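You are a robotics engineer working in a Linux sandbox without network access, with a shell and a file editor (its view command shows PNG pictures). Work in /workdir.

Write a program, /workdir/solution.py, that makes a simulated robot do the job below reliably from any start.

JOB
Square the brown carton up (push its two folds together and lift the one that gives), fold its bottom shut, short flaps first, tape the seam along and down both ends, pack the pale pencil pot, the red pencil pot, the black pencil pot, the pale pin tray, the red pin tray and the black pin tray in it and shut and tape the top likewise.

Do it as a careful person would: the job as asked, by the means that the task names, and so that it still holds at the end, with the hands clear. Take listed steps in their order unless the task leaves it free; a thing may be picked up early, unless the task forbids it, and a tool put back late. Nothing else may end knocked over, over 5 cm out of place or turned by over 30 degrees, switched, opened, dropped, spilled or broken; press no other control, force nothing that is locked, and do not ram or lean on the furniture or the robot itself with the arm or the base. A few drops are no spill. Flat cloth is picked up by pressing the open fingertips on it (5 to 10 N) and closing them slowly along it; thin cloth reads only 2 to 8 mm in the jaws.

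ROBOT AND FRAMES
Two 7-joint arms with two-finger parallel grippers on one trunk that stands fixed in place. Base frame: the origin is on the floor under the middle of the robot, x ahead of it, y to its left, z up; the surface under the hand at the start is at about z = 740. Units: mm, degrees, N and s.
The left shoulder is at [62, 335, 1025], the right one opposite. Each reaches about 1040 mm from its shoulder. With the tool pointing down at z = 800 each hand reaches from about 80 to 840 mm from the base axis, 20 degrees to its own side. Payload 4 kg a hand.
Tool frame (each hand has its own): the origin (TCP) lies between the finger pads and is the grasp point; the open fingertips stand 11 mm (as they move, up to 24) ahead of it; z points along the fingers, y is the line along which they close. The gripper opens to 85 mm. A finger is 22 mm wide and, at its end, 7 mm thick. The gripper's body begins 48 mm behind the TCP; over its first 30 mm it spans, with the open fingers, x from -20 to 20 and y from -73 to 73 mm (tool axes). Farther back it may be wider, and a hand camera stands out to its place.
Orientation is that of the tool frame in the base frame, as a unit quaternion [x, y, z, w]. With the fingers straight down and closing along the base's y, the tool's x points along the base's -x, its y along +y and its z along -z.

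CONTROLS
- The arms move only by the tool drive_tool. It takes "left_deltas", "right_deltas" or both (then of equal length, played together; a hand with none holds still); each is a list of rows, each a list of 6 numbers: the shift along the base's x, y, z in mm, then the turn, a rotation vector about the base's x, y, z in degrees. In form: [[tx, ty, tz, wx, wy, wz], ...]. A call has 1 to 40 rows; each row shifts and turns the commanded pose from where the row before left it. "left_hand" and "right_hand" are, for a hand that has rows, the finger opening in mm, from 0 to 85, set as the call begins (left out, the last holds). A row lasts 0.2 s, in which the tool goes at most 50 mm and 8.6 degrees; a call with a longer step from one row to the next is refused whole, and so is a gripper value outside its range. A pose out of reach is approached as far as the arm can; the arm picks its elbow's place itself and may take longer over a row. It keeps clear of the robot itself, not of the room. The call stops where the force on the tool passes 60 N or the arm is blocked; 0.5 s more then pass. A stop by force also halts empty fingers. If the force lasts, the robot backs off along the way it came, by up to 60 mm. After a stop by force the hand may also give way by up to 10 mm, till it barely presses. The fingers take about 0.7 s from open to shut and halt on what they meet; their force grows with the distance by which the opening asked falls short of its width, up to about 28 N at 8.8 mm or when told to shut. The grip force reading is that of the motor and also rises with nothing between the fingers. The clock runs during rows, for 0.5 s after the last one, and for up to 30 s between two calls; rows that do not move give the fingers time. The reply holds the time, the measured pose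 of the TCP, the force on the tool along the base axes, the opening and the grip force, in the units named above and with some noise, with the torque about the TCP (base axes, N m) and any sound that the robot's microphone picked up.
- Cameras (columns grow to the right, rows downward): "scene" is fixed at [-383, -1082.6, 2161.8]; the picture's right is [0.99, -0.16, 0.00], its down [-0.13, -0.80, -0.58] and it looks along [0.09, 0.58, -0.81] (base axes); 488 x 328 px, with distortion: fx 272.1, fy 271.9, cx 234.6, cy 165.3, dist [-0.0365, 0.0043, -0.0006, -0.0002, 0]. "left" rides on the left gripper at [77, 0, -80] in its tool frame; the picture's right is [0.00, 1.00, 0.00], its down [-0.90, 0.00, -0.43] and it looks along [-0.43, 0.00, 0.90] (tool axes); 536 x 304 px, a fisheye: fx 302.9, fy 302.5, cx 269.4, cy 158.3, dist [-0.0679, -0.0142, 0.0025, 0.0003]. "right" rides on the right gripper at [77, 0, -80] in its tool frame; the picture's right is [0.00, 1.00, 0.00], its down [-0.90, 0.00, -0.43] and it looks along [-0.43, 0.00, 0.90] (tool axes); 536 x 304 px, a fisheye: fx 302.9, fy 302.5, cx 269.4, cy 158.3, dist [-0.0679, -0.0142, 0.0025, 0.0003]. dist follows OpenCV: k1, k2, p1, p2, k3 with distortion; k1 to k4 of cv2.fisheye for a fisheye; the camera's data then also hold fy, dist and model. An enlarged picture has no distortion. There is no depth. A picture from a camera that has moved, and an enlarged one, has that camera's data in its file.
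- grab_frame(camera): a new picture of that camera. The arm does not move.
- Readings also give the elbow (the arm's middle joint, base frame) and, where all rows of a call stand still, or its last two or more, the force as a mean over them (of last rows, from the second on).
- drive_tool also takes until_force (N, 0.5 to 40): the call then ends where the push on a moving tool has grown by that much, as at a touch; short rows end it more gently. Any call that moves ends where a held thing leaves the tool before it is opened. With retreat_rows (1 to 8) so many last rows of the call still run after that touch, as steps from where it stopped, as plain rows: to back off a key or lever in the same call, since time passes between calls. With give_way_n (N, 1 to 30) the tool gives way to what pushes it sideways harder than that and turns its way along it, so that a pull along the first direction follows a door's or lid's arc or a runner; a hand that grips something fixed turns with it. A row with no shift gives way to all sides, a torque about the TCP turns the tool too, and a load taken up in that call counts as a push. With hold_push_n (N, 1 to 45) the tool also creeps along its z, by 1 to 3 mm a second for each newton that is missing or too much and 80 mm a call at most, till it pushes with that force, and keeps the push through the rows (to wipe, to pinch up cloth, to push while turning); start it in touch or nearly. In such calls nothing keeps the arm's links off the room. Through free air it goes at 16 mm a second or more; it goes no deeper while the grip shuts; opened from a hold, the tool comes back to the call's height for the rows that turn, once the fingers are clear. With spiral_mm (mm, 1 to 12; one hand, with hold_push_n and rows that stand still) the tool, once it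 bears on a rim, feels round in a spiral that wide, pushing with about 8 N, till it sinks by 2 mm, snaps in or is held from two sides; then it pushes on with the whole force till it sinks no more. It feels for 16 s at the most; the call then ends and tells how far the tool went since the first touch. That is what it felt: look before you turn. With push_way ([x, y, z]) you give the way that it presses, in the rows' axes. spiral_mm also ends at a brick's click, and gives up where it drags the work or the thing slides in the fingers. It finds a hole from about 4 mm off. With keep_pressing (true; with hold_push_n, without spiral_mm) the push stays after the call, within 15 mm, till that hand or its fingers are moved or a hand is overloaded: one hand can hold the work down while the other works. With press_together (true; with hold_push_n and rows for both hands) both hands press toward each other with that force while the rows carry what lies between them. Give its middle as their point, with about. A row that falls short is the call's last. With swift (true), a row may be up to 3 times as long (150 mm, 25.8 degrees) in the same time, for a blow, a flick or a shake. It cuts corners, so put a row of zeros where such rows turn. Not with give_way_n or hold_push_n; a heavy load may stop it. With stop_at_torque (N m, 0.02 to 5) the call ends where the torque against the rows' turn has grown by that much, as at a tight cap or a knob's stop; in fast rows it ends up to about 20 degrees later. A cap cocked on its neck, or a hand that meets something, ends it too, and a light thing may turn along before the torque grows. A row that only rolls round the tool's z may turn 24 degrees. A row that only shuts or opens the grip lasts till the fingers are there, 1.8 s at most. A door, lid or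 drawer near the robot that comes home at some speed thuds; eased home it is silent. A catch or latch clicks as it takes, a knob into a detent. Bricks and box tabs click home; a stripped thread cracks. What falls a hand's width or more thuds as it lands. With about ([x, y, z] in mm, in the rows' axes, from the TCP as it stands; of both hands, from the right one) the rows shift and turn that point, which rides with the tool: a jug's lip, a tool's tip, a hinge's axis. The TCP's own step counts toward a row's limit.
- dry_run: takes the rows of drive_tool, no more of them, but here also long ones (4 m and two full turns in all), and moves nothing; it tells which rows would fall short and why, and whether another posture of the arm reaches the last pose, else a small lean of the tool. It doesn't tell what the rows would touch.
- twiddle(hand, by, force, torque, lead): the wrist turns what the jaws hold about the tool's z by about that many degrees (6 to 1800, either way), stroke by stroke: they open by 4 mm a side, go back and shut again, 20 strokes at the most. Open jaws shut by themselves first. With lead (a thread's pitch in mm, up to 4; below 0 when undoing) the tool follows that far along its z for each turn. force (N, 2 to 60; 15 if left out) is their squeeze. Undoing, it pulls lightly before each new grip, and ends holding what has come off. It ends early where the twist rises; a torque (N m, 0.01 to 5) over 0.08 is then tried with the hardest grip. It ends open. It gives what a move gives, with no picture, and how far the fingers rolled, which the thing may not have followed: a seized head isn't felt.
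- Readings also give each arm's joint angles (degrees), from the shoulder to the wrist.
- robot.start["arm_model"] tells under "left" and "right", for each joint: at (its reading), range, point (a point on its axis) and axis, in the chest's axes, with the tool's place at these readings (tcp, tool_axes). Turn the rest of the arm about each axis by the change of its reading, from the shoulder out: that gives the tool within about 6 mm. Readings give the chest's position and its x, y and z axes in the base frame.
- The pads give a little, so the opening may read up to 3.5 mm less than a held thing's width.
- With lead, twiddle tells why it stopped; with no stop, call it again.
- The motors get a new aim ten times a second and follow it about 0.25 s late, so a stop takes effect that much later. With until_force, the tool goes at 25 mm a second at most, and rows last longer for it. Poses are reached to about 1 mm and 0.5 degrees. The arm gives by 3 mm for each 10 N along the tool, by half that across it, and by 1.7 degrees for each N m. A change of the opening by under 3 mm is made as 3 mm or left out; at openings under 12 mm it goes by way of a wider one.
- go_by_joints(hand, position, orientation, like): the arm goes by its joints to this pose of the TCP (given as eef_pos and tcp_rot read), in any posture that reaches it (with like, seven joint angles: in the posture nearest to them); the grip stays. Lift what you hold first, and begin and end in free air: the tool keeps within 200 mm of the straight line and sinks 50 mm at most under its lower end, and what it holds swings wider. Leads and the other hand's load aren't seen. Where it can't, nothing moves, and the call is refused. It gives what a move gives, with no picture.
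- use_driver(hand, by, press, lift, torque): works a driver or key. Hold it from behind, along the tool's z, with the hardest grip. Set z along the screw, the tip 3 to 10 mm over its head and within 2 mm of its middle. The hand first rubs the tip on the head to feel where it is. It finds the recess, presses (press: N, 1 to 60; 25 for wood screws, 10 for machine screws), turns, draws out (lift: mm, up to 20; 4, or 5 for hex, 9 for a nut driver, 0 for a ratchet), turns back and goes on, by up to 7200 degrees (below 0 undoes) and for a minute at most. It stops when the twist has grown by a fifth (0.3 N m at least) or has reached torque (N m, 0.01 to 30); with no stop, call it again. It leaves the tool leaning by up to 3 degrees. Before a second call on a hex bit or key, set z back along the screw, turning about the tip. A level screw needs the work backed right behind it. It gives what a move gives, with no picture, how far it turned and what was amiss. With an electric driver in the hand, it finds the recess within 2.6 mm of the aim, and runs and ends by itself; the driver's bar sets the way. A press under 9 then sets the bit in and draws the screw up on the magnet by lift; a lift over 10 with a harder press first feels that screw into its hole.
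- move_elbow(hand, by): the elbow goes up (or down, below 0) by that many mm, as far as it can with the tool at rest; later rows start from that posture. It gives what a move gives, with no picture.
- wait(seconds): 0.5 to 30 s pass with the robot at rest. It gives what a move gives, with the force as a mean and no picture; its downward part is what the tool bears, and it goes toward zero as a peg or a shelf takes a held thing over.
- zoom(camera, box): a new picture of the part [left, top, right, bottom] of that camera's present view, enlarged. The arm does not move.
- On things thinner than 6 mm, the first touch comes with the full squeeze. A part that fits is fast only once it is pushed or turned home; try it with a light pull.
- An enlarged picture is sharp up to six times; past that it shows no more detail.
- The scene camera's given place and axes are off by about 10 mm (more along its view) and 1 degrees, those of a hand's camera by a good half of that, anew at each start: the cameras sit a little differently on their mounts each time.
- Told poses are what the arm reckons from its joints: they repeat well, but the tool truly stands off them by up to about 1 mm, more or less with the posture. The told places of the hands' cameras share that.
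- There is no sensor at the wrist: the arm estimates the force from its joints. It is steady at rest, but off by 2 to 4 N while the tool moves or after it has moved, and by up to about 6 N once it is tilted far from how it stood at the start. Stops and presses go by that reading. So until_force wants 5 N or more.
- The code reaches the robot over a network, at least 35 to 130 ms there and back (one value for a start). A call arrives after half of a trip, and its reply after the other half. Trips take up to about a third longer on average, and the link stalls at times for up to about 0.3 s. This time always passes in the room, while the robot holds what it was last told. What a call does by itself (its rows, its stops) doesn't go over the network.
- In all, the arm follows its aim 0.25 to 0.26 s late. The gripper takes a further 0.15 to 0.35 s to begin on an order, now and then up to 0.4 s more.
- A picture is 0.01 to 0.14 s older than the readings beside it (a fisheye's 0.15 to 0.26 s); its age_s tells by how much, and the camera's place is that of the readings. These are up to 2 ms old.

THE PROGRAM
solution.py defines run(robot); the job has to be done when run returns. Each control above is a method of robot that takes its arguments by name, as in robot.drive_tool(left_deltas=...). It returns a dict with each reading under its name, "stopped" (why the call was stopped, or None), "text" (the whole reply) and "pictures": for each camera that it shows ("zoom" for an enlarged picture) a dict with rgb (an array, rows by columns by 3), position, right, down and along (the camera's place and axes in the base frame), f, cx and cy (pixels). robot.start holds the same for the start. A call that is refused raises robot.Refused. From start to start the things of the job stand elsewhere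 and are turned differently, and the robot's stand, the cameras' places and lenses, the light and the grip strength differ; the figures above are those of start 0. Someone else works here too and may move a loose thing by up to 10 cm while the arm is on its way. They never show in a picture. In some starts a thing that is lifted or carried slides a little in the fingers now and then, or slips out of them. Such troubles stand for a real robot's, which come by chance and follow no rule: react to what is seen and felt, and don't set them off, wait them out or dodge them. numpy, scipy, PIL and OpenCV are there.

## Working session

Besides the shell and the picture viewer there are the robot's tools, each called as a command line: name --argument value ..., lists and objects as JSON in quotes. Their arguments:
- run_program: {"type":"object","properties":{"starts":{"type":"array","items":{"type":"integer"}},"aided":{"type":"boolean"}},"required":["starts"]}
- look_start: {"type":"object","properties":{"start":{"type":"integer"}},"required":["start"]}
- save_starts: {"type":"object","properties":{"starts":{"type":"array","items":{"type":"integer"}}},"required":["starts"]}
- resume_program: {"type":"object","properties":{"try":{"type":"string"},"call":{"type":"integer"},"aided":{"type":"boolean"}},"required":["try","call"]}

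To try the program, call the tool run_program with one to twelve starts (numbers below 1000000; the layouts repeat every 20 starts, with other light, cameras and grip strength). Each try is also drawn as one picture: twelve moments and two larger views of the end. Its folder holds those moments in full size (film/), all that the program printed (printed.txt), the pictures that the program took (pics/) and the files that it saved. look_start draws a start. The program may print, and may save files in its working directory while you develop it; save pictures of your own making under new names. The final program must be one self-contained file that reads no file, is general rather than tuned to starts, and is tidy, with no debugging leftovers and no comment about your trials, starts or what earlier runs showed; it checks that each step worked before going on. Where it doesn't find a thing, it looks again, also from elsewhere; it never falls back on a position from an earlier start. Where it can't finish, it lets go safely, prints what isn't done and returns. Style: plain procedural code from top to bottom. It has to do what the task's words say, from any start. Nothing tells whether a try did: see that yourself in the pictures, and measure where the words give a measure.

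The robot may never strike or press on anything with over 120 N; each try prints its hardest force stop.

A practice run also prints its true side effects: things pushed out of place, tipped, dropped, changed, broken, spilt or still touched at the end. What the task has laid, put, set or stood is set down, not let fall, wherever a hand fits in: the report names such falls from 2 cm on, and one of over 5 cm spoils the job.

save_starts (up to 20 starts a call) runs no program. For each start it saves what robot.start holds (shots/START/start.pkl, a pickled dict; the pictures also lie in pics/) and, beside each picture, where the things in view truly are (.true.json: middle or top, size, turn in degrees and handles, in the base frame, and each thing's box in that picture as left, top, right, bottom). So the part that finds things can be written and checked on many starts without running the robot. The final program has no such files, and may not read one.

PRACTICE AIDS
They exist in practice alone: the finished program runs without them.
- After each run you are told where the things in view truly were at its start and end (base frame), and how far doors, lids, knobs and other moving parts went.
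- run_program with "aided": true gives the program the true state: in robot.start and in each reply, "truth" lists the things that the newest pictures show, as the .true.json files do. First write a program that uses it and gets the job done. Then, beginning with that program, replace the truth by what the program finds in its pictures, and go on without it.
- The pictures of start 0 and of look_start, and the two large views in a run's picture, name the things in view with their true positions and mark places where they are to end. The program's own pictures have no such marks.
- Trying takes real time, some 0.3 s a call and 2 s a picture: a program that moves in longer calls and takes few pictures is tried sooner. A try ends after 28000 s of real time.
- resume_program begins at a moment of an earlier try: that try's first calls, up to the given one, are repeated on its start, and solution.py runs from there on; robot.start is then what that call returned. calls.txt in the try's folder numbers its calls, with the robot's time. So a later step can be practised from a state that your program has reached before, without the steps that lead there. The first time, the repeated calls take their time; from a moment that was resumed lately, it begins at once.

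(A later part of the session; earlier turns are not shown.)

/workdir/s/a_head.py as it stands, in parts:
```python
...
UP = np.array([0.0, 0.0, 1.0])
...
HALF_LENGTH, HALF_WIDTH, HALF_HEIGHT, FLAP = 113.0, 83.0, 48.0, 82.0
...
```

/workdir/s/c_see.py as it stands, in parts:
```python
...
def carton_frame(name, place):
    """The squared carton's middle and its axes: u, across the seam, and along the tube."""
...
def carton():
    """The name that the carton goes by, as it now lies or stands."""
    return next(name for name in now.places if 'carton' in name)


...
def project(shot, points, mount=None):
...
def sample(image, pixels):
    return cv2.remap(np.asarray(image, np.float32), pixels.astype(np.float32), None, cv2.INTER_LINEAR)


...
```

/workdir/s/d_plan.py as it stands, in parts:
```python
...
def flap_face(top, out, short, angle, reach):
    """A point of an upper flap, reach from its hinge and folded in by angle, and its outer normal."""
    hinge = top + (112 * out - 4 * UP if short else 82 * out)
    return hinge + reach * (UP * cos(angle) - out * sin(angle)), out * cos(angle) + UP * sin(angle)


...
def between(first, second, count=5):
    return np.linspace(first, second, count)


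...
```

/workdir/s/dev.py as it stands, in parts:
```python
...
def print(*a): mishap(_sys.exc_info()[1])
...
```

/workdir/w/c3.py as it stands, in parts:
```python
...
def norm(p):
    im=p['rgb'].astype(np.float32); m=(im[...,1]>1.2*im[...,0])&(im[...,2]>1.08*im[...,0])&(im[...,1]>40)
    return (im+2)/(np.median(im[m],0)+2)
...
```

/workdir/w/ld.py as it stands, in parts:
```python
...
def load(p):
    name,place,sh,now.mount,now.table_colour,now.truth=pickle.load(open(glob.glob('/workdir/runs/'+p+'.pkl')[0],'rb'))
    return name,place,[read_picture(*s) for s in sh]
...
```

```bash
cd /workdir; cat s/c_see.py
```

```text
# ---------------------------------------------------------------- shapes of the things
# A shape is a list of convex solids, each given by its corner points. A thing's place is
# x, y and yaw. For the squared carton its skew and the angles of its eight flaps follow,
# for a thing that has fallen over the way it lies.

def carton_frame(name, place):
    """The squared carton's middle and its axes: u, across the seam, and along the tube."""
    u, v = heading(place[2])
    if name == 'lying carton':
        return np.array([*place[:2], TABLE + 3 + 80 * cos(place[3])]), np.column_stack([u, UP, -v])
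    height = HALF_HEIGHT + (FLAP - 1 if name == 'inverted carton' else 2)
    return np.array([*place[:2], TABLE + height]), np.column_stack([u, v, UP])


def carton_shape(name, place):
    middle, axes = carton_frame(name, place)
    u, across, tube = axes.T
    across, end = across * cos(place[3]) + u * sin(place[3]), u * cos(place[3]) - across * sin(place[3])
    solids = [middle + block((-HALF_LENGTH, HALF_LENGTH), (-HALF_WIDTH, HALF_WIDTH),
                             (-HALF_HEIGHT, HALF_HEIGHT)) @ np.array([u, across, tube])]
    walls = [(s * HALF_LENGTH * u, s * end, 77 * across, -4) for s in (-1, 1)]
    walls += [(s * HALF_WIDTH * across, s * axes[:, 1], 108 * u, 0) for s in (-1, 1)]
    for angle, (way, (wall, out, half, drop)) in zip(place[4:], product((tube, -tube), walls)):
        flap = FLAP * (way * cos(angle) - out * sin(angle))
        solids.append(middle + wall + way * (HALF_HEIGHT + drop)
                      + block((-1, 1), (0, 1), (-3, 0)) @ np.array([half, flap, out * cos(angle) + way * sin(angle)]))
    return solids


def shape(name, place):
    if name in ITEMS:
        length, width, height = ITEMS[name]
        solids = [block((-length / 2, length / 2), (-width / 2, width / 2), (0, height))]
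    elif name == 'flat carton':
        solids = [block((-190, 190), (-46, 46), (0, 9)), block((-187, 187), (-129, 129), (0, 9))]
    elif name == 'tape gun':
        solids = [drum(*HUB[:2], 54, (5, 53)), block((-153, -23), (-28, -6), (15, 43)),
                  drum(*ROLLER[:2], 12, (4, 54))]
    elif name == 'leaflet':
        solids = [np.vstack([block((-210, 210), (-97, 97), (0,)), block((-210, 210), (0,), (265,))])]
    else:
        return carton_shape(name, place)
    if len(place) > 3:
        solids = [(solid - np.vstack(solids)[:, 2].mean() * UP) @ spin(place[3:]).T for solid in solids]
        solids = [solid - np.vstack(solids)[:, 2].min() * UP for solid in solids]
    return [solid @ turn(UP, place[2]).T + [*place[:2], TABLE] for solid in solids]


def others(*names):
    return {name: place for name, place in now.places.items() if name not in names}


def carton():
    """The name that the carton goes by, as it now lies or stands."""
    return next(name for name in now.places if 'carton' in name)


# ---------------------------------------------------------------- pictures

def ramp(value, low, high):
    return np.clip((value - low) / (high - low), 0, 1)


def read_picture(hand, picture, hands):
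    """A picture with its colours taken relative to the table's, and the hands masked out."""
    rgb = picture['rgb'].astype(np.float32) + 2
    red, green, blue = rgb.transpose(2, 0, 1)
    table = (green > 1.2 * red) & (blue > 1.08 * red) & (green > 40)
    if table.mean() > 0.1 or hand not in now.table_colour:
        now.table_colour[hand] = np.median(rgb[table], axis=0)
    rgb /= now.table_colour[hand]
    red, green, blue = cv2.GaussianBlur(rgb, (0, 0), 0.6).transpose(2, 0, 1)
    shot = SimpleNamespace(hand=hand, hands=hands, picture=picture, rgb=rgb, warm=np.log(2 * red / (green + blue)),
                           yellow=np.log(green / blue), light=np.log((red + green + blue) / 3), solids=None)
    hidden = np.zeros(rgb.shape[:2], np.uint8)
    eye, axes = camera(shot)
    for name, ((position, rotation), gap) in hands.items():
        for solid in hand_blocks(gap) + (now.load if now.held and name == now.holder else []):
            corners = solid @ rotation.T + position
            ahead = (corners - eye) @ axes[:, 2] > 15
            if ahead.sum() >= 4:
                cv2.fillConvexPoly(hidden, cv2.convexHull(project(shot, corners[ahead]).astype(np.int32)), 1)
    shot.clear = 1 - cv2.dilate(hidden, np.ones((15, 15))).astype(np.float32)
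    return shot


def camera(shot, mount=None):
    """The camera's place and axes, put right by the error of its mount."""
    mount = now.mount[shot.hand] if mount is None else mount
    axes = np.column_stack([shot.picture[k] for k in ('right', 'down', 'along')])
    return shot.picture['position'] + axes @ mount[:3], axes @ spin(mount[3:])


def project(shot, points, mount=None):
    eye, axes = camera(shot, mount)
    lens, local = shot.picture, (points - eye) @ axes
    radius = np.hypot(local[..., 0], local[..., 1]) + 1e-9
    angle = np.minimum(np.arctan2(radius, local[..., 2]), 1.4)
    bent = angle * np.polyval([*lens['dist'][::-1], 1], angle ** 2)
    return local[..., :2] * (bent / radius)[..., None] * [lens['f'], lens['fy']] + [lens['cx'], lens['cy']]


def sample(image, pixels):
    return cv2.remap(np.asarray(image, np.float32), pixels.astype(np.float32), None, cv2.INTER_LINEAR)


def colour_of(name, shot):
    """How much each pixel looks like the thing, from 0 to 1."""
    warm, light = shot.warm, shot.light
    if name == 'table':
        return ramp(warm, 0.32, 0.2) * ramp(shot.yellow, -0.2, -0.12)
    if name == 'leaflet':
        return ramp(warm, 0.22, 0.3) * ramp(warm, 0.55, 0.45) * ramp(light, 0.1, 0.35)
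    if name == 'tape gun':
        return ramp(warm, 0.85, 1.0)
    if 'carton' in name:
        return ramp(warm, 0.5, 0.62) * ramp(warm, 1.15, 0.95)
    if 'red' in name:
        return ramp(warm, 0.85, 1.1) * ramp(shot.yellow, 0.65, 0.5)
    if 'pale' in name:
        return ramp(warm, 0.35, 0.48) * ramp(warm, 0.8, 0.68) * ramp(light, 0.05, 0.4)
    return ramp(warm, 0.28, 0.42) * ramp(warm, 1.0, 0.8) * ramp(light, -0.1, -0.4)


# ---------------------------------------------------------------- finding things

def level_map(shots, name, height, middle, span, cell):
    """A level cut through the scene: the colour's mean and its greatest value over the shots."""
    steps = np.arange(-span, span + cell / 2, cell)
    grid = np.stack(np.broadcast_arrays(middle[0] + steps[None], middle[1] + steps[:, None], height), -1)
    pixels = [project(shot, grid) for shot in shots]
    seen = np.array([sample(shot.clear, p) for shot, p in zip(shots, pixels)])
    values = seen * [sample(colour_of(name, shot), p) for shot, p in zip(shots, pixels)]
    return values.sum(0) / np.maximum(seen.sum(0), 1), values.max(0), grid


def search(name, shots, guess, span, swing):
    """Rough places of a thing, best first: its colour along its rim, with the table round it."""
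    cell, rim = (2.5, 3) if name in ITEMS else (4, 3)
    solids = shape(name, np.r_[0, 0, 0, guess[3:]])
    solids = solids[:1] if name in SQUARED else solids
    height = TABLE if name == 'leaflet' else np.mean([solid[:, 2].max() for solid in solids])
    radius = int(np.linalg.norm(np.vstack(solids)[:, :2], axis=1).max() / cell) + 7
    colour, _, grid = level_map(shots, name, height, guess, span + radius * cell, cell)
    _, table, _ = level_map(shots, 'table', height, guess, span + radius * cell, cell)
    if name == now.lost:
        for solid in [solid for thing in others(name).items() for solid in shape(*thing)]:
            cv2.fillConvexPoly(colour, cv2.convexHull(((solid - grid[0, 0])[:, :2] / cell).astype(np.int32)), 0)
    found = []
    for yaw in guess[2] + np.arange(-swing, swing + 1, 10 if name in ITEMS else 3):
        mask = np.zeros((2 * radius + 1,) * 2, np.uint8)
        for solid in solids:
            corners = (solid @ turn(UP, yaw).T)[:, :2] / cell + radius
            cv2.fillConvexPoly(mask, cv2.convexHull(np.round(corners * 16).astype(np.int32)), 1, shift=4)
        inner = mask - cv2.erode(mask, None, iterations=rim)
        outer = cv2.dilate(mask, None, iterations=4) - cv2.dilate(mask, None, iterations=1)
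        inside, outside = [cv2.matchTemplate(image.astype(np.float32), (band / band.sum()).astype(np.float32),
                                             cv2.TM_CCORR) for image, band in ((colour, inner), (table, outer))]
        score = inside * (0.2 + outside)
        row, column = np.unravel_index(score.argmax(), score.shape)
        found.append((score.max(), np.r_[grid[row + radius, column + radius, :2], yaw, guess[3:]]))
    found.sort(key=lambda entry: -entry[0])
    places = []
    for score, place in found:
        if score >= 0.65 * found[0][0] and all(np.abs(place - other).max() > 20 for other in places):
            places.append(place)
    return places[:3]


def outline(solids, shot):
    """Points on the silhouette, as weights of the solids' corners, and its outward normals."""
    corners = np.vstack(solids)
    eye, axes = camera(shot)
    ahead = unit(corners.mean(0) - eye)
    local = (corners - eye) @ tool_axes(ahead, axes[:, 0])
    flat = local[:, :2] / np.maximum(local[:, 2:], 20) * shot.picture['f']
    starts = np.cumsum([0] + [len(solid) for solid in solids])
    rings = [a + cv2.convexHull(flat[a:b].astype(np.float32), returnPoints=False)[:, 0]
             for a, b in zip(starts, starts[1:])]
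    first, second = np.concatenate(rings), np.concatenate([np.roll(ring, -1) for ring in rings])
    counts = np.maximum(1, np.linalg.norm(flat[second] - flat[first], axis=1) / 5).astype(int)
    share = np.concatenate([(np.arange(n) + 0.5) / n for n in counts])[:, None]
    first, second = np.repeat(first, counts), np.repeat(second, counts)
    weights = np.eye(len(corners))[first] * (1 - share) + np.eye(len(corners))[second] * share
    along = flat[second] - flat[first]
    beyond = weights @ flat + 2 * along[:, ::-1] * [1, -1] / (np.linalg.norm(along, axis=1)[:, None] + 1e-9)
    free = np.ones(len(weights), bool)
    for ring in rings:
        edges, offsets = flat[np.roll(ring, -1)] - flat[ring], beyond[:, None] - flat[ring]
        free &= (edges[:, 0] * offsets[..., 1] - edges[:, 1] * offsets[..., 0] < 0).any(1)
    points = weights[free] @ corners
    along = project(shot, points + 0.01 * (corners[second] - corners[first])[free]) - project(shot, points)
    return weights[free], along[:, ::-1] * [1, -1] / (np.linalg.norm(along, axis=1)[:, None] + 1e-9)


def find_edges(shot, inside, pixels, normals, reach):
    """Where, along each normal, the thing gives way to its background (nan: nowhere near)."""
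    steps = np.arange(-reach - 3, reach + 3.1, 0.5)
    lines = pixels[:, None] + steps[:, None] * normals[:, None]
    thing, clear = sample(inside, lines) > 0, sample(shot.clear, lines) > 0.99
    crossing = thing[:, 2:-7] & thing[:, 4:-5] & ~thing[:, 5:-4] & ~thing[:, 9:] & clear[:, :-9] & clear[:, 9:]
    rough = steps[4:-5][np.where(crossing, np.abs(steps[4:-5]), np.inf).argmin(1)] + 0.25
    rgb = sample(shot.rgb, lines)
    change = np.gradient(rgb.mean(2), axis=1) ** 2 + 4 * np.gradient(rgb[..., 0] - rgb[..., 1:].mean(2), axis=1) ** 2
    weight = change ** 1.5 * (np.abs(steps - rough[:, None]) < 2.6) + 1e-12
    middle = len(steps) // 2
    telling = clear[:, middle] & (crossing.any(1) | ~thing[:, middle - 5])
    return np.where(crossing.any(1), weight @ steps / weight.sum(1), np.nan), telling


def fit(model, guess, spread, shots, reaches=(10, 6, 3), inside=lambda shot: shot.warm - 0.28, mounts=None):
    """Fit a model's silhouette to the shots. Returns its values and how well the shots bear it out."""
    values = np.array(guess, float)
    for reach in reaches:
        matches, near, told, drawn = [], 0, 0, 0
        for shot in shots:
            solids = shot.solids or model(values)
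            weights, normals = outline(solids, shot)
            pixels = project(shot, weights @ np.vstack(solids))
            closeness = max(1, 500 / np.linalg.norm(np.vstack(solids).mean(0) - camera(shot)[0]))
            offsets, telling = find_edges(shot, inside(shot), pixels, normals, round(reach * closeness))
            good = np.isfinite(offsets)
            matches.append((shot, weights[good], normals[good], (pixels + offsets[:, None] * normals)[good]))
            near += (np.abs(offsets[good]) < 1.5 * closeness).sum()
            told += telling.sum()
            drawn += (sample(shot.clear, pixels[None]) > 0.99).sum()

        def misses(trial):
            corners = np.vstack(model(trial))
            errors = np.concatenate([((project(shot, w @ (np.vstack(shot.solids) if shot.solids else corners),
                                               mounts and trial[mounts[shot.hand]]) - edge) * n).sum(1)
                                     for shot, w, n, edge in matches])
            soft = reach / 4
            return np.r_[np.sign(errors) * soft * np.sqrt(np.log1p((errors / soft) ** 2)) / 2, (trial - guess) / spread]

        values = least_squares(misses, values, x_scale=spread, diff_step=None, max_nfev=8).x
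        for hand, columns in (mounts or {}).items():
            now.mount[hand] = values[columns]
    return values, near / max(told, 0.3 * drawn, 27)


def spread_of(name, place):
    """How far a thing's place may be from where it is expected."""
    if name in SQUARED:
        return np.array([20, 20, 15, 0.5 if name == 'upright carton' else 8] + [15] * 4 + [3] * 4)
    return np.array([20, 20, 15, 0.3, 0.3, 0.3])[:len(place)]


def locate(name, shots, guess, span=130, swing=45, trusted=True):
    """A thing's place from the shots, and how sure that is: first where it was, then round about."""
    def refine(place):
        place, sure = fit(lambda p: shape(name, p), place, spread_of(name, place), shots, (12, 8, 4, 3))
        place[2] = (place[2] + 180) % 360 - 180
        return place, sure
    results = [refine(guess)] if trusted else []
    if not results or results[0][1] < 0.75:
        results += [refine(place) for place in search(name, shots, np.array(guess, float), span, swing)]
    return max(results, key=lambda result: result[1])


def in_room_of(thing, name, place):
    """The place, shifted and turned so that its shape takes up the same room as the thing."""
    def middle(name, place):
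        corners = np.vstack(shape(name, np.r_[0, 0, 0, place[3:]]))
        return turn(UP, thing[1][2]) @ (corners.min(0) + corners.max(0)) / 2
    return np.r_[thing[1][:2] + (middle(*thing) - middle(name, place))[:2], thing[1][2], place[3:]]


def tape_shows(shot, line, across):
    """At which points of the line a strip of tape stands out, by its colour or its sheen."""
    pixels = project(shot, line[:, None] + np.outer([-10, 10, -48, 48], across))
    warmer, lighter = [sample(image, pixels) @ [0.5, 0.5, -0.5, -0.5] for image in (shot.warm, shot.light)]
    return warmer + np.maximum(lighter, 0) > 0.13


def taped_ends(name, place, shots):
    """How much of the tape's legs each shot shows on the carton's end, next to the flaps that are shut."""
    middle, axes = carton_frame(name, place)
    legs = np.outer(np.linspace(6, 38, 10), axes[:, 2] * (1 if place[4] > 45 else -1))
    return np.array([tape_shows(shot, middle + SIDE[shot.hand] * 112 * axes[:, 0] + legs, axes[:, 1]).mean()
                     for shot in shots])


def of_fingertips(shot):
    """The shot as one of the hand's own fingertips, whose place is known."""
    (position, rotation), gap = shot.hands[shot.hand]
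    tips = [block((-11, 11), (s * gap / 2, s * (gap / 2 + 7)), tip_reach(gap) - np.array([14, 0])) for s in (-1, 1)]
    return SimpleNamespace(**vars(shot) | {'clear': np.ones_like(shot.clear),
                                           'solids': [tip @ rotation.T + position for tip in tips]})


def calibrate(shots):
    """Fit the things and both cameras' mounts together, so that all the shots agree."""
    shots = shots + [of_fingertips(shot) for shot in shots]
    names = [name for name in now.places if name != 'leaflet']
    mounts = {hand: 3 * len(names) + 6 * i + np.arange(6) for i, hand in enumerate(HANDS)}

    def scene(values):
        return [solid for i, name in enumerate(names) for solid in shape(name, values[3 * i:3 * i + 3])]
    guess = np.r_[np.concatenate([now.places[name] for name in names]), now.mount['left'], now.mount['right']]
    spread = np.r_[np.tile([20, 20, 15], len(names)), np.tile([6, 6, 12, 1, 1, 1], 2)]
    values, agreement = fit(scene, guess, spread, shots, (12, 8, 5, 3), mounts=mounts)
    now.places.update({name: values[3 * i:3 * i + 3] for i, name in enumerate(names)})
    return agreement


def table_edges(shots):
    """The lines that bound the table's top."""
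    _, seen, grid = level_map(shots, 'table', TABLE, (550, -200), 800, 8)
    _, patches, sizes, _ = cv2.connectedComponentsWithStats(
        cv2.morphologyEx((seen > 0.7).astype(np.uint8), cv2.MORPH_OPEN, np.ones((3, 3))))
    areas = sizes[1:, cv2.CC_STAT_AREA]
    return ConvexHull(grid[np.isin(patches, 1 + np.flatnonzero(areas > 0.15 * areas.max()))][:, :2]).equations
```

```bash
cd /workdir; ls runs/078_start22/v*upright*png | tr '\n' ' '; cat w/ld.py; cat w/t7.py; cat w/ed.py
```

```text
runs/078_start22/v025_upright_carton.png runs/078_start22/v030_upright_carton.png runs/078_start22/v033_upright_carton.png runs/078_start22/v034_upright_carton.png runs/078_start22/v037_upright_carton.png runs/078_start22/v040_upright_carton.png runs/078_start22/v043_upright_carton.png runs/078_start22/v046_upright_carton.png runs/078_start22/v049_upright_carton.png runs/078_start22/v054_upright_carton.png runs/078_start22/v055_upright_carton.png runs/078_start22/v056_upright_carton.png runs/078_start22/v057_upright_carton.png runs/078_start22/v058_upright_carton.png runs/078_start22/v059_upright_carton.png runs/078_start22/v060_upright_carton.png runs/078_start22/v061_upright_carton.png runs/078_start22/v062_upright_carton.png runs/078_start22/v063_upright_carton.png runs/078_start22/v064_upright_carton.png runs/078_start22/v065_upright_carton.png runs/078_start22/v066_upright_carton.png runs/078_start22/v067_upright_carton.png runs/078_start22/v068_upright_carton.png runs/078_start22/v069_upright_carton.png runs/078_start22/v070_upright_carton.png runs/078_start22/v071_upright_carton.png runs/078_start22/v072_upright_carton.png runs/078_start22/v073_upright_carton.png runs/078_start22/v074_upright_carton.png runs/078_start22/v075_upright_carton.png import pickle,sys,glob
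src=''.join(open(f'/workdir/s/{f}.py').read() for f in ('a_head','b_move','c_see','d_plan','e_job'))
exec(compile(src,'s','exec'))
np.set_printoptions(precision=2,suppress=True,linewidth=200)
now.held=now.lost=None
def load(p):
    name,place,sh,now.mount,now.table_colour,now.truth=pickle.load(open(glob.glob('/workdir/runs/'+p+'.pkl')[0],'rb'))
    return name,place,[read_picture(*s) for s in sh]
import zlib,base64,time
read_arms(pickle.load(open('/workdir/shots/3/start.pkl','rb')))
def state(run,k):
    t,s=open(glob.glob(f'/workdir/runs/{run}*/state{k:02d}.txt')[0]).read().split('\n'); now.__dict__.update(pickle.loads(zlib.decompress(base64.b64decode(s))))
from ld import *
def st(run,k):
    t,s=open(f'/workdir/runs/{run}/state{k:02d}.txt').read().split('\n'); now.__dict__.update(pickle.loads(zlib.decompress(base64.b64decode(s))))
for s in (0,1,3,6,10,17,18,19,4,12,15,9):
    run='074_start%d'%s
    st(run,2); old=now.gun_parking; st(run,1); t=time.time(); p=parking_place(); print(s,now.gun_home.round(),old.round(),p.round(),round(gun_stretch(now.gun_home),1),round(overhang(skin(shape('tape gun',p)))),round(time.time()-t,1),end=' | ')
    st(run,5); now.places['tape gun']=np.r_[530,-620,78,180,0,0]; t=time.time(); g=handy_place(); print(g[:3].round(),[round(least_strain('right',overturning_path(g,r)),1) for r in (-180,180)],round(time.time()-t,1),end=' | ')
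    now.places['tape gun']=np.r_[644,-692,93.]; sh=pulling_shift(); print(sh.round(),round(least_strain('right',pulling_path(now.places['tape gun'],sh)),1))
import re
def F(f): return '/workdir/s/'+{'a':'a_head','b':'b_move','c':'c_see','d':'d_plan','e':'e_job','v':'dev'}[f]+'.py'
def sub(f,a,b):
    s=open(F(f)).read(); assert s.count(a)==1,(f,a,s.count(a)); open(F(f),'w').write(s.replace(a,b))
def subfn(f,name,new):
    s=open(F(f)).read(); i=s.index('\ndef %s('%name)+1; m=re.search(r'\n\n\n(?=\S)',s[i:]); j=i+m.start() if m else len(s.rstrip('\n'))
    new=new.strip('\n')
    open(F(f),'w').write(s[:i]+new+s[j:] if new else s[:i]+s[j+3:])
```

```bash
cd /workdir/w; cat > t8.py <<'E'
from ld import *
ims=[]
for k in (34,54,55):
    name,place,sh=load('078_start22/v%03d'%k); print(k,place.round(),len(sh))
    ims.append(cv2.imread(glob.glob('/workdir/runs/078_start22/v%03d*.png'%k)[0]))
cv2.imwrite('o.png',np.vstack([cv2.resize(i,None,fx=1.5,fy=1.5) for i in ims]))
E
python3 t8.py
```

```text
34 [ 394. -380.  -91.   -1.    2.    1.  -10.  -13.   90.   90.   90.   90.] 2
54 [ 393. -385.  -90.   -1.   -0.    4.  -10.  -15.   90.   90.   90.   90.] 1
55 [ 394. -380.  -91.   -1.    3.    1.  -10.  -15.   90.   90.   90.   90.] 2Traceback (most recent call last):
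  File "/workdir/w/t8.py", line 6, in <module>
    cv2.imwrite('o.png',np.vstack([cv2.resize(i,None,fx=1.5,fy=1.5) for i in ims]))
                        ~~~~~~~~~^^^^^^^^^^^^^^^^^^^^^^^^^^^^^^^^^^^^^^^^^^^^^^^^^
    return _nx.concatenate(arrs, 0, dtype=dtype, casting=casting)
           ~~~~~~~~~~~~~~~^^^^^^^^^^^^^^^^^^^^^^^^^^^^^^^^^^^^^^^
ValueError: all the input array dimensions except for the concatenation axis must match exactly, but along dimension 1, the array at index 0 has size 1608 and the array at index 1 has size 804
```

View /workdir/w/o.png

```text
The path /workdir/w/o.png does not exist. Please provide a valid path.
```

```bash
cd /workdir/w; sed -i 's/(34,54,55)/(34,55,58)/' t8.py; python3 t8.py
```

```text
34 [ 394. -380.  -91.   -1.    2.    1.  -10.  -13.   90.   90.   90.   90.] 2
55 [ 394. -380.  -91.   -1.    3.    1.  -10.  -15.   90.   90.   90.   90.] 2
58 [ 394. -380.  -91.   -1.   88.   88.   86.  -14.   90.   90.   90.   90.] 2
```

View /workdir/w/o.png

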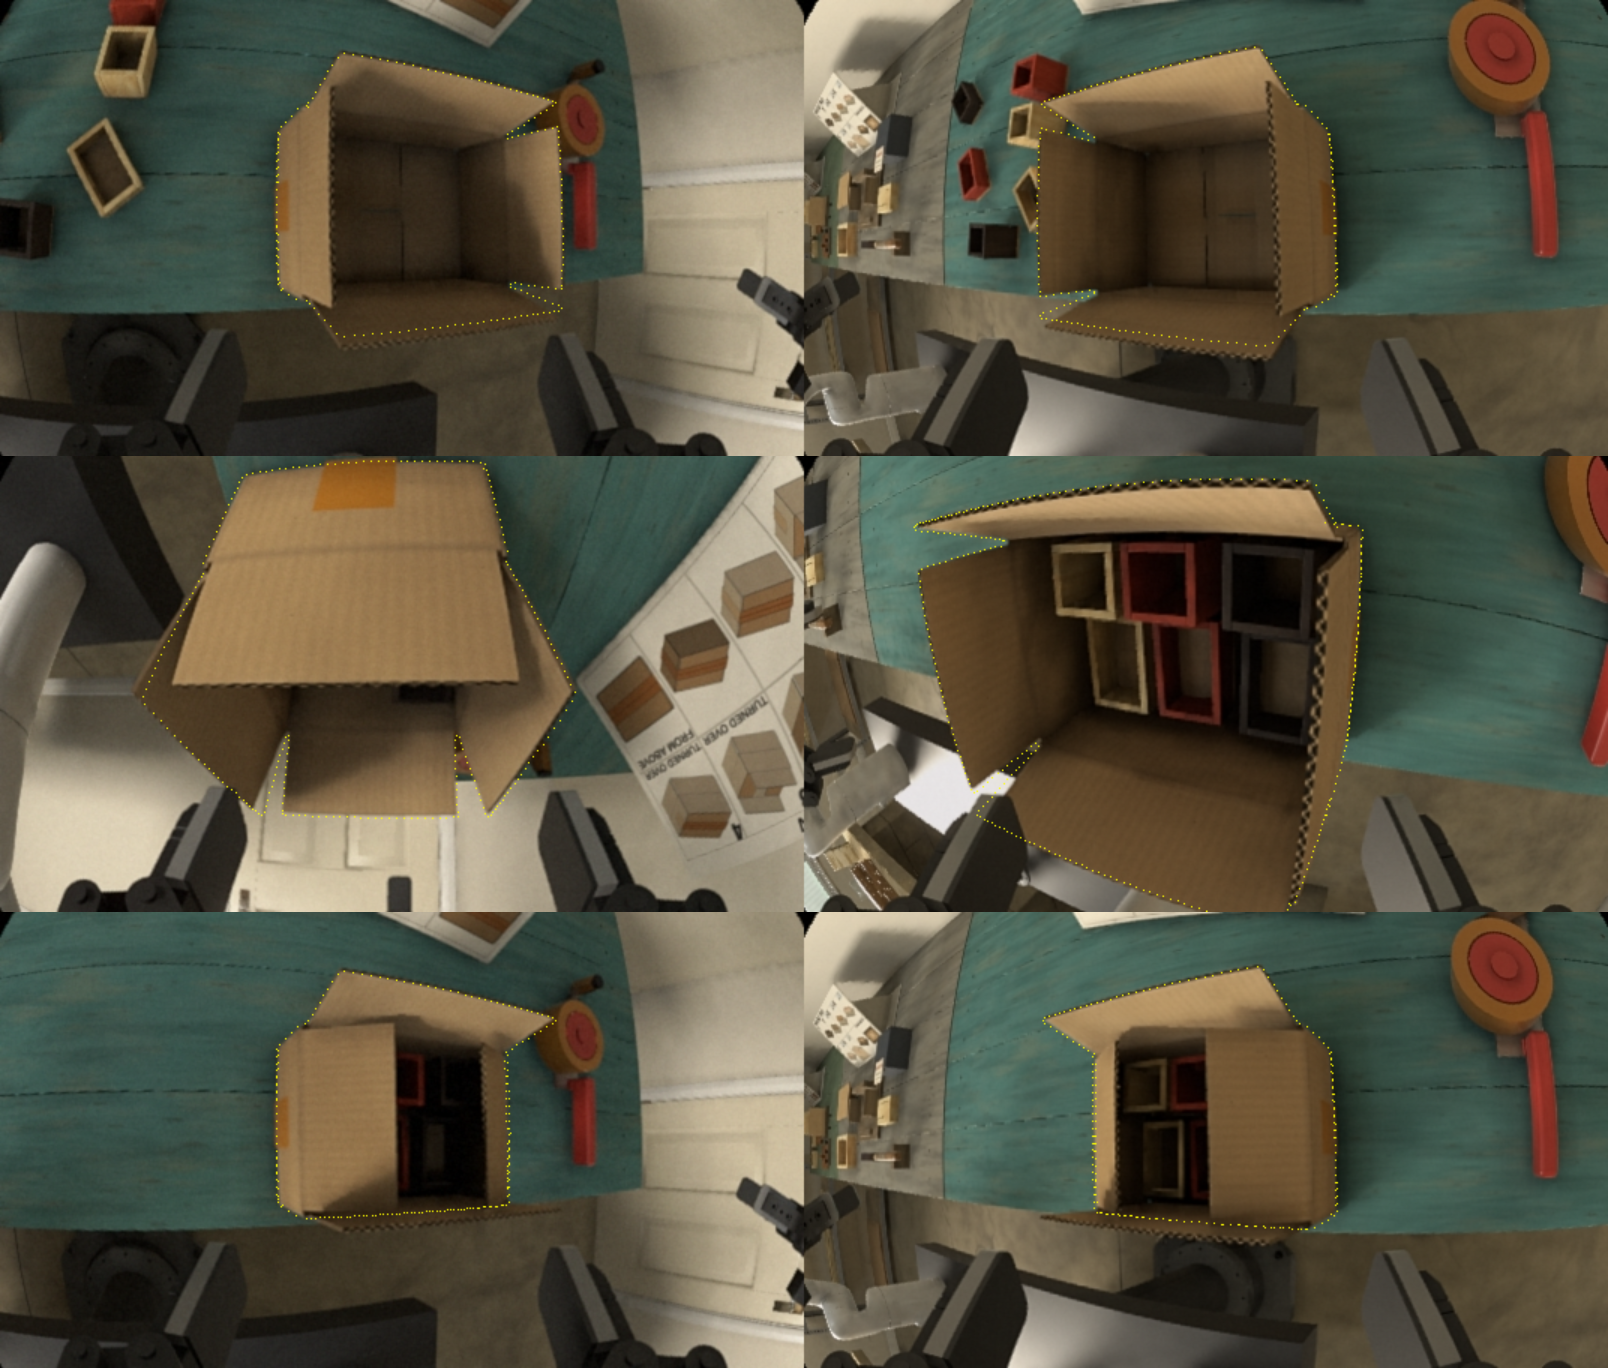

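```bash
cd /workdir/w; cat > t8.py <<'E'
from ld import *
ims=[]
for k in (34,55,58):
    name,place,sh=load('078_start22/v%03d'%k)
    ims.append(np.hstack([cv2.applyColorMap((np.clip(s.warm/1.2,0,1)*255).astype(np.uint8),cv2.COLORMAP_TURBO) for s in sh]))
    if k==34: print(sh[0].warm[200:250:3,280].round(2), sh[0].yellow[200:250:3,280].round(2))
cv2.imwrite('o.png',np.vstack(ims))
E
python3 t8.py
```

```text
[0.79 0.76 0.8  0.78 0.77 0.8  0.75 0.75 0.73 0.6  0.57 0.57 0.55 0.58 0.58 0.56 0.57] [0.39 0.37 0.42 0.39 0.39 0.41 0.34 0.31 0.34 0.22 0.19 0.23 0.2  0.22 0.22 0.23 0.21]
```

View /workdir/w/o.png

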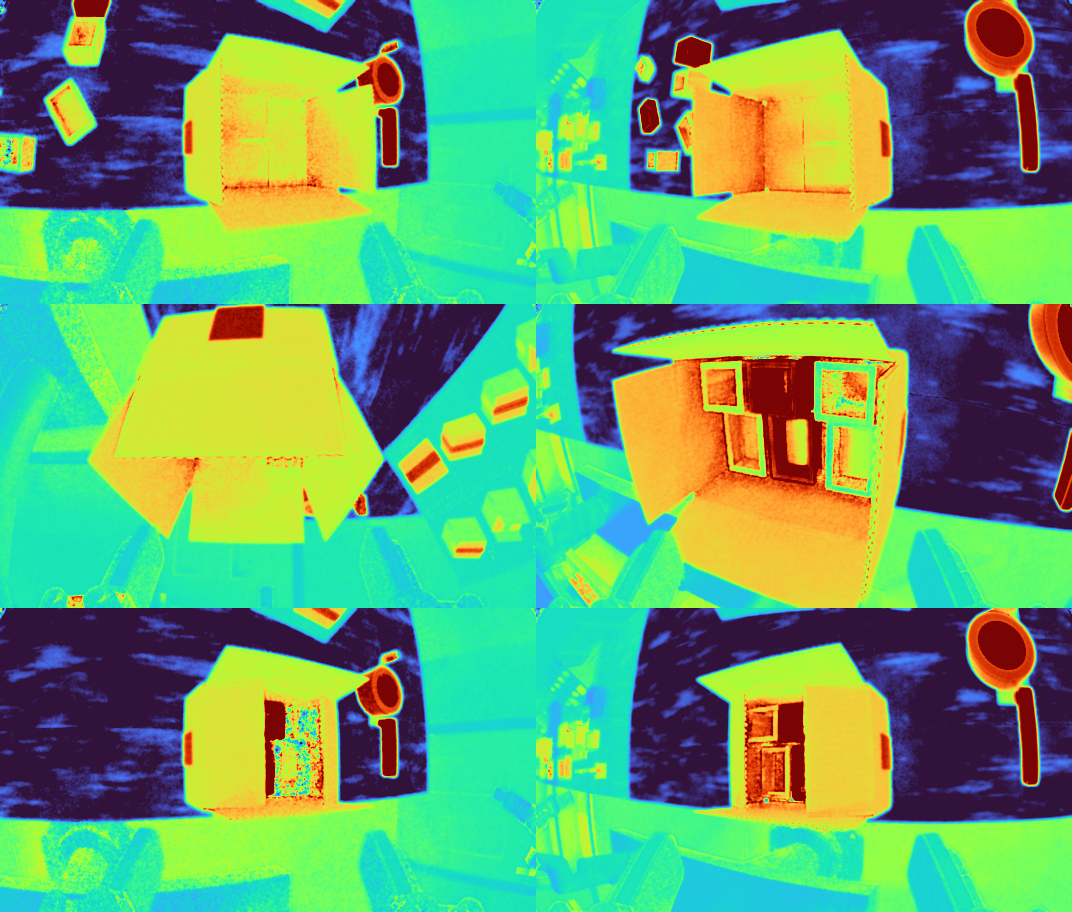

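```bash
cd /workdir/w; cat > t9.py <<'E'
from ld import *
D=[]
for f in sorted(glob.glob('/workdir/runs/07[48]_start*/v*_[ui]*carton.png')):
    p=f.split('/runs/')[1].rsplit('/',1); p=p[0]+'/'+p[1][:4]
    name,place,sh,mount,tc,truth=pickle.load(open('/workdir/runs/'+p+'.pkl','rb'))
    if len(sh)!=2: continue
    T={t['name']:t for t in truth}
    ws=[np.array(T[w]['centre']) for w in T if w.endswith('left wall') or w.endswith('right wall')]
    middle,axes=carton_frame(name,place)
    if len(ws)<2 or np.linalg.norm(middle-(ws[0]+ws[1])/2)>8: continue
    ang={}
    for n,t in T.items():
        if 'flap' in n and 'now' in t and t['centre'][2]>middle[2]+20:
            d=(np.array(t['centre'])-middle)@axes
            k=('near' if d[1]<0 else 'far') if 'back' in n or 'front' in n else ('left' if d[0]<0 else 'right')
            ang[k]=t['now']
    if 'near' in ang and 'far' in ang:
        key=(p.split('/')[0],tuple(np.round(sh[0][1]['position'])),round(ang['near']),round(ang['far']))
        if D and D[-1][0]==key: continue
        D.append((key,p,ang,place))
pickle.dump(D,open('flaps.pkl','wb')); print(len(D))
from collections import Counter
print(Counter((round(a['near']/10)*10,round(a['far']/10)*10) for _,_,a,_ in D))
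e=np.array([[pl[6]-a['near'],pl[7]-a['far']] for _,_,a,pl in D]); print(np.percentile(np.abs(e),[50,90,99],axis=0))
for (k,p,a,pl),x in zip(D,e):
    if np.abs(x).max()>6: print(p,pl[4:8].round(),{k:round(v) for k,v in a.items()})
E
python3 t9.py | cut -c1-200 | head -70
```

```text
312
Counter({(0, 0): 96, (90, 90): 80, (50, 50): 60, (-20, -20): 35, (-20, -10): 17, (-10, -20): 16, (0, -20): 8})
[[  1.46   1.39]
 [  9.47   5.63]
 [105.24  48.4 ]]
074_start0/v022 [90. 90. 87. 69.] {'left': 90, 'near': 90, 'far': 90, 'right': 90}
074_start0/v023 [90. 90. 75. 86.] {'right': 90, 'left': 90, 'near': 90, 'far': 90}
074_start0/v064 [90. 90. 84. 84.] {'right': 90, 'left': 90, 'near': 90, 'far': 90}
074_start1/v022 [90. 90. 87. 76.] {'left': 90, 'near': 90, 'far': 90, 'right': 90}
074_start1/v023 [90. 90. 82. 85.] {'right': 90, 'left': 90, 'near': 90, 'far': 90}
074_start12/v012 [88. 88. 37. 46.] {'left': 88, 'right': 88, 'near': 52, 'far': 46}
074_start12/v022 [90. 90. 75. 86.] {'left': 90, 'near': 90, 'far': 90, 'right': 90}
074_start12/v023 [90. 90. 81. 87.] {'left': 90, 'right': 90, 'near': 90, 'far': 90}
074_start12/v074 [88. 88. 83. 83.] {'right': 90, 'left': 90, 'near': 90, 'far': 90}
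074_start15/v022 [90. 90. 73. 73.] {'left': 90, 'near': 90, 'far': 90, 'right': 90}
074_start15/v023 [90. 90. 74. 86.] {'right': 90, 'left': 90, 'near': 90, 'far': 90}
074_start17/v025 [90. 90. 84. 86.] {'right': 90, 'left': 90, 'near': 90, 'far': 90}
074_start19/v022 [88. 88. 35. 42.] {'left': 90, 'near': 90, 'far': 90, 'right': 90}
074_start19/v024 [90. 90. 88. 81.] {'right': 90, 'left': 90, 'near': 90, 'far': 90}
074_start19/v025 [90. 90. 75. 89.] {'right': 90, 'left': 90, 'near': 90, 'far': 90}
074_start19/v035 [ -1.   2.   1. -15.] {'near': 1, 'far': -1, 'left': 0, 'right': 0}
074_start3/v030 [90. 90. 84. 87.] {'left': 90, 'right': 90, 'near': 90, 'far': 90}
074_start4/v074 [40. 52. 51.  5.] {'near': 52, 'right': 88, 'left': 88, 'far': 46}
074_start4/v082 [40. 60. 51. 17.] {'near': 52, 'left': 88, 'right': 88, 'far': 49}
074_start6/v017 [88. 80. 58. 43.] {'left': 90, 'near': 90, 'far': 90, 'right': 90}
074_start6/v020 [90. 90. 86. 75.] {'left': 90, 'right': 90, 'near': 90, 'far': 90}
074_start6/v024 [90. 90. 83. 85.] {'left': 90, 'near': 90, 'far': 90, 'right': 90}
074_start6/v074 [88. 88. 47. 83.] {'left': 90, 'near': 90, 'far': 90, 'right': 90}
074_start6/v101 [90. 90. 83. 84.] {'right': 90, 'left': 90, 'near': 90, 'far': 90}
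074_start6/v117 [90. 90. 83. 83.] {'right': 90, 'left': 90, 'near': 90, 'far': 90}
074_start6/v133 [90. 90. 84. 84.] {'right': 90, 'left': 90, 'near': 90, 'far': 90}
074_start9/v072 [88. 88. 82. 82.] {'left': 90, 'near': 90, 'far': 90, 'right': 90}
078_start22/v022 [90. 90. 74. 72.] {'left': 90, 'near': 90, 'far': 90, 'right': 90}
078_start22/v023 [90. 90. 68. 65.] {'right': 90, 'left': 90, 'near': 90, 'far': 90}
078_start22/v034 [  2.   1. -10. -13.] {'right': 0, 'left': 0, 'near': -17, 'far': -16}
078_start22/v055 [  3.   1. -10. -15.] {'right': 0, 'left': 0, 'far': -16, 'near': -17}
078_start22/v060 [ 88.  88.  88. -15.] {'right': 55, 'left': 55, 'far': -16, 'near': 1}
078_start22/v061 [ 88.  88.  87. -14.] {'left': 55, 'right': 55, 'near': 1, 'far': -16}
078_start22/v065 [ 48.  48.  87. -15.] {'right': 55, 'left': 55, 'far': -16, 'near': 1}
078_start22/v066 [ 48.  48.  87. -14.] {'left': 55, 'right': 55, 'near': 1, 'far': -16}
078_start22/v070 [ 48.  49.  88. -15.] {'right': 55, 'left': 55, 'far': -16, 'near': 1}
078_start22/v071 [ 48.  48.  89. -13.] {'right': 55, 'left': 55, 'near': 1, 'far': -16}
078_start22/v075 [ 48.  48.  89. -15.] {'right': 55, 'left': 55, 'far': -16, 'near': 1}
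078_start23/v023 [90. 90. 84. 85.] {'left': 90, 'right': 90, 'near': 90, 'far': 90}
078_start25/v025 [90. 90. 84. 86.] {'right': 90, 'left': 90, 'near': 90, 'far': 90}
078_start26/v020 [90. 90. 84. 85.] {'right': 90, 'left': 90, 'near': 90, 'far': 90}
078_start28/v041 [88. 88. 43. 41.] {'left': 90, 'right': 90, 'near': 90, 'far': 90}
078_start28/v043 [90. 90. 77. 73.] {'right': 90, 'left': 90, 'near': 90, 'far': 90}
078_start28/v051 [90. 90. 79. 74.] {'left': 90, 'near': 90, 'far': 90, 'right': 90}
078_start28/v052 [90. 90. 80. 85.] {'right': 90, 'left': 90, 'near': 90, 'far': 90}
078_start31/v025 [90. 90. 75. 86.] {'right': 90, 'left': 90, 'near': 90, 'far': 90}
078_start34/v017 [88. 88. 47. 70.] {'left': 90, 'near': 90, 'far': 90, 'right': 90}
078_start37/v025 [90. 90. 84. 86.] {'right': 90, 'left': 90, 'near': 90, 'far': 90}
078_start38/v020 [90. 90. 83. 71.] {'right': 90, 'left': 90, 'near': 90, 'far': 90}
078_start38/v031 [  0.   2.  -9. -12.] {'right': 0, 'left': 0, 'near': -18, 'far': -14}
078_start38/v046 [  2.   2.  -9. -13.] {'right': 0, 'left': 0, 'near': -18, 'far': -14}
078_start38/v053 [  2.   5.  -9. -14.] {'left': 0, 'right': 0, 'far': -14, 'near': -18}
078_start38/v054 [ -3.  -4.  -0. -13.] {'right': 54, 'left': 55, 'near': -18, 'far': -14}
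078_start38/v058 [ 88.  88.  87. -14.] {'right': 54, 'left': 55, 'far': -14, 'near': -18}
078_start38/v059 [ 88.  88.  88. -13.] {'right': 54, 'left': 55, 'near': -18, 'far': -14}
078_start38/v064 [88. 88. 88. 88.] {'right': 54, 'left': 55, 'near': -18, 'far': -14}
078_start38/v069 [88. 88. 88. 99.] {'right': 54, 'left': 55, 'near': -18, 'far': -14}
078_start38/v073 [ 88.  88.  87. -14.] {'right': 54, 'left': 55, 'far': -14, 'near': -18}
```

```bash
cd /workdir/w; cat > t10.py <<'E'
from ld import *
from multiprocessing import Pool
D=pickle.load(open('flaps.pkl','rb'))
ANG=np.arange(-36,93,1.0)
def scan(name,place,shots,side):
    middle,axes=carton_frame(name,place); top=middle+HALF_HEIGHT*UP; u,v=axes[:,0],axes[:,1]
    out=[]
    for shot in shots:
        im=np.dstack([shot.light,shot.warm]).astype(np.float32)
        r=[]
        for (a,b) in (((-108,25),(-108,80)),((-100,82),(0,82)),((0,82),(100,82)),((108,80),(108,25))):
            L=between(a,b,16)
            P=np.array([[flap_face(top+s*u,side*v,False,ang,re)[0]-1.5*flap_face(top,side*v,False,ang,re)[1] for s,re in L] for ang in ANG])
            px=project(shot,P); t=np.gradient(px,axis=1); ln=np.linalg.norm(t,axis=2,keepdims=True); n=t[...,::-1]*[1,-1]/ln
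            prof=np.array([sample(im,px+k*n) for k in np.arange(-4,4.1,1)])   # k, ang, pt, ch
            r.append((prof,sample(shot.clear,px),ln[...,0]))
        out.append(r)
    return out
def job(d):
    name,place,sh=load(d[1])
    return [scan(name,place,sh,s) for s in (-1,1)]
if __name__=='__main__':
    with Pool(8) as p: R=p.map(job,D)
    pickle.dump(R,open('/tmp/prof.pkl','wb'))
E
nproc; time python3 t10.py; cat > t11.py <<'E'
import pickle,numpy as np,itertools
D=pickle.load(open('flaps.pkl','rb')); R=pickle.load(open('/tmp/prof.pkl','rb')); ANG=np.arange(-36,93,1.0)
def score(r,h,kw,cap,mode,tol):
    S=[]
    for shot in r:
        for prof,clear,ln in shot:
            best=0
            for o in range(-tol,tol+1):
                d=prof[4+o+h]-prof[4+o-h]
                if mode==0: c=np.minimum(np.hypot(d[...,0],kw*d[...,1]),cap).mean(1)
                elif mode==1: c=np.minimum(np.hypot(*(np.abs(np.clip(d*[1,kw],-cap,cap).mean(1))).T),cap)
                elif mode==2: c=np.minimum(np.median(np.hypot(d[...,0],kw*d[...,1]),axis=1),cap)
                best=np.maximum(best,c)
            S.append(best/cap)
    return np.array(S)
for h,kw,cap,mode,tol in itertools.product((1,2),(2,),(0.1,0.2,0.35),(0,1,2),(0,1)):
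    E=[];T=[]
    for d,r in zip(D,R):
        for k,rr in zip(('near','far'),r):
            s=score(rr,h,kw,cap,mode,tol).mean(0); s=np.convolve(s,[.25,.5,.25],'same')
            E.append(ANG[s.argmax()]-d[2][k]); T.append(d[2][k])
    E=np.array(E);T=np.array(T)
    print(h,kw,cap,mode,tol,*['%d:%.1f/%.1f bad %d/%d'%(lo,np.median(E[m]),np.percentile(np.abs(E[m]),90),(np.abs(E[m])>6).sum(),m.sum()) for lo,hi in ((-30,-8),(-8,20),(20,70),(70,100)) for m in [(T>lo)&(T<=hi)]],sep='  ')
E
python3 t11.py
```

```text
2
1  2  0.1  0  0  -30:0.1/1.3 bad 0/144  -8:-0.9/84.8 bad 31/200  20:-2.9/3.9 bad 5/120  70:-71.2/83.1 bad 155/160
1  2  0.1  0  1  -30:-0.1/2.1 bad 0/144  -8:-0.2/85.8 bad 35/200  20:-3.3/4.3 bad 1/120  70:-70.7/83.1 bad 154/160
1  2  0.1  1  0  -30:0.0/1.8 bad 0/144  -8:-0.9/2.2 bad 9/200  20:-2.9/3.4 bad 0/120  70:-70.2/82.2 bad 140/160
1  2  0.1  1  1  -30:-0.1/2.5 bad 0/144  -8:-1.0/2.2 bad 15/200  20:-3.1/4.5 bad 0/120  70:-70.2/83.1 bad 140/160
1  2  0.1  2  0  -30:-1.4/3.0 bad 0/144  -8:-1.1/82.8 bad 31/200  20:-2.9/3.8 bad 5/120  70:-71.2/83.1 bad 147/160
1  2  0.1  2  1  -30:-2.8/4.7 bad 0/144  -8:-2.0/84.8 bad 36/200  20:-3.9/4.9 bad 6/120  70:-69.2/83.1 bad 149/160
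1  2  0.2  0  0  -30:-0.1/1.1 bad 0/144  -8:-1.0/2.1 bad 2/200  20:-2.4/3.1 bad 6/120  70:-71.7/83.1 bad 153/160
1  2  0.2  0  1  -30:0.1/1.4 bad 0/144  -8:-1.0/2.0 bad 2/200  20:-3.1/4.2 bad 2/120  70:-71.2/83.1 bad 155/160
1  2  0.2  1  0  -30:-0.1/1.4 bad 0/144  -8:-1.0/2.1 bad 0/200  20:-2.5/3.2 bad 1/120  70:-71.2/83.1 bad 141/160
1  2  0.2  1  1  -30:-0.1/2.0 bad 0/144  -8:-1.0/2.1 bad 0/200  20:-2.9/4.1 bad 0/120  70:-71.2/83.1 bad 143/160
1  2  0.2  2  0  -30:-0.9/2.2 bad 0/144  -8:-1.1/2.2 bad 1/200  20:-2.3/3.2 bad 6/120  70:-70.2/82.2 bad 142/160
1  2  0.2  2  1  -30:-1.8/3.3 bad 0/144  -8:-1.7/3.0 bad 1/200  20:-3.2/4.3 bad 5/120  70:-71.2/83.1 bad 141/160
1  2  0.35  0  0  -30:-0.2/1.1 bad 0/144  -8:-1.0/2.1 bad 0/200  20:-2.3/3.1 bad 6/120  70:-72.2/83.1 bad 150/160
1  2  0.35  0  1  -30:-0.1/1.1 bad 2/144  -8:-1.0/2.1 bad 0/200  20:-2.8/4.0 bad 6/120  70:-71.7/83.1 bad 151/160
1  2  0.35  1  0  -30:-0.2/1.1 bad 0/144  -8:-1.0/2.2 bad 0/200  20:-2.4/3.1 bad 8/120  70:-70.7/83.1 bad 141/160
1  2  0.35  1  1  -30:-0.2/1.3 bad 0/144  -8:-1.0/2.1 bad 0/200  20:-2.8/4.0 bad 4/120  70:-71.2/82.2 bad 136/160
1  2  0.35  2  0  -30:-0.5/1.7 bad 1/144  -8:-1.0/2.2 bad 0/200  20:-2.1/3.1 bad 6/120  70:-70.7/83.1 bad 138/160
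1  2  0.35  2  1  -30:-0.9/2.7 bad 2/144  -8:-1.0/2.2 bad 0/200  20:-2.8/4.1 bad 6/120  70:-71.2/83.1 bad 133/160
2  2  0.1  0  0  -30:0.2/2.1 bad 1/144  -8:-0.1/83.8 bad 44/200  20:-3.4/4.9 bad 4/120  70:-70.7/84.1 bad 157/160
2  2  0.1  0  1  -30:-0.6/3.7 bad 2/144  -8:-1.0/84.2 bad 45/200  20:-4.1/5.4 bad 2/120  70:-70.2/84.3 bad 155/160
2  2  0.1  1  0  -30:0.2/2.5 bad 0/144  -8:0.0/75.9 bad 36/200  20:-3.3/4.9 bad 1/120  70:-69.7/83.1 bad 144/160
2  2  0.1  1  1  -30:-0.1/3.3 bad 0/144  -8:0.0/80.9 bad 38/200  20:-4.0/5.4 bad 4/120  70:-69.2/83.2 bad 148/160
2  2  0.1  2  0  -30:-2.9/4.7 bad 3/144  -8:-2.0/83.6 bad 47/200  20:-3.8/5.4 bad 10/120  70:-71.2/85.2 bad 153/160
2  2  0.1  2  1  -30:-4.1/6.2 bad 19/144  -8:-3.0/83.2 bad 52/200  20:-4.9/25.2 bad 22/120  70:-72.2/86.2 bad 156/160
2  2  0.2  0  0  -30:0.2/1.2 bad 0/144  -8:-1.0/3.2 bad 14/200  20:-3.1/4.2 bad 5/120  70:-71.2/83.1 bad 157/160
2  2  0.2  0  1  -30:-0.0/2.1 bad 0/144  -8:-0.2/3.2 bad 17/200  20:-3.4/4.5 bad 2/120  70:-70.2/84.1 bad 156/160
2  2  0.2  1  0  -30:0.1/2.0 bad 0/144  -8:-1.0/2.1 bad 2/200  20:-3.1/4.2 bad 1/120  70:-70.2/83.1 bad 151/160
2  2  0.2  1  1  -30:-0.1/2.9 bad 0/144  -8:-1.0/2.2 bad 3/200  20:-3.4/4.5 bad 0/120  70:-70.2/83.2 bad 152/160
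2  2  0.2  2  0  -30:-1.9/3.7 bad 0/144  -8:-2.0/3.2 bad 11/200  20:-3.1/4.4 bad 5/120  70:-71.2/83.2 bad 147/160
2  2  0.2  2  1  -30:-3.3/5.0 bad 3/144  -8:-2.2/4.2 bad 17/200  20:-4.1/5.3 bad 4/120  70:-69.2/84.1 bad 153/160
2  2  0.35  0  0  -30:-0.1/1.1 bad 0/144  -8:-1.0/2.2 bad 0/200  20:-2.9/4.0 bad 6/120  70:-71.2/83.1 bad 156/160
2  2  0.35  0  1  -30:0.2/1.7 bad 2/144  -8:-1.0/2.2 bad 0/200  20:-3.3/4.9 bad 4/120  70:-71.2/83.2 bad 157/160
2  2  0.35  1  0  -30:0.1/1.7 bad 0/144  -8:-1.0/2.1 bad 0/200  20:-2.9/4.0 bad 4/120  70:-71.2/83.1 bad 151/160
2  2  0.35  1  1  -30:0.0/2.3 bad 0/144  -8:-0.9/2.1 bad 0/200  20:-3.2/4.5 bad 0/120  70:-71.2/83.2 bad 151/160
2  2  0.35  2  0  -30:-1.2/2.8 bad 1/144  -8:-1.1/2.2 bad 0/200  20:-2.8/4.2 bad 7/120  70:-71.2/83.1 bad 140/160
2  2  0.35  2  1  -30:-2.3/4.1 bad 1/144  -8:-2.0/3.2 bad 0/200  20:-3.4/5.1 bad 5/120  70:-71.2/83.3 bad 148/160
real	3m41.426s
user	6m47.984s
sys	0m19.716s
```

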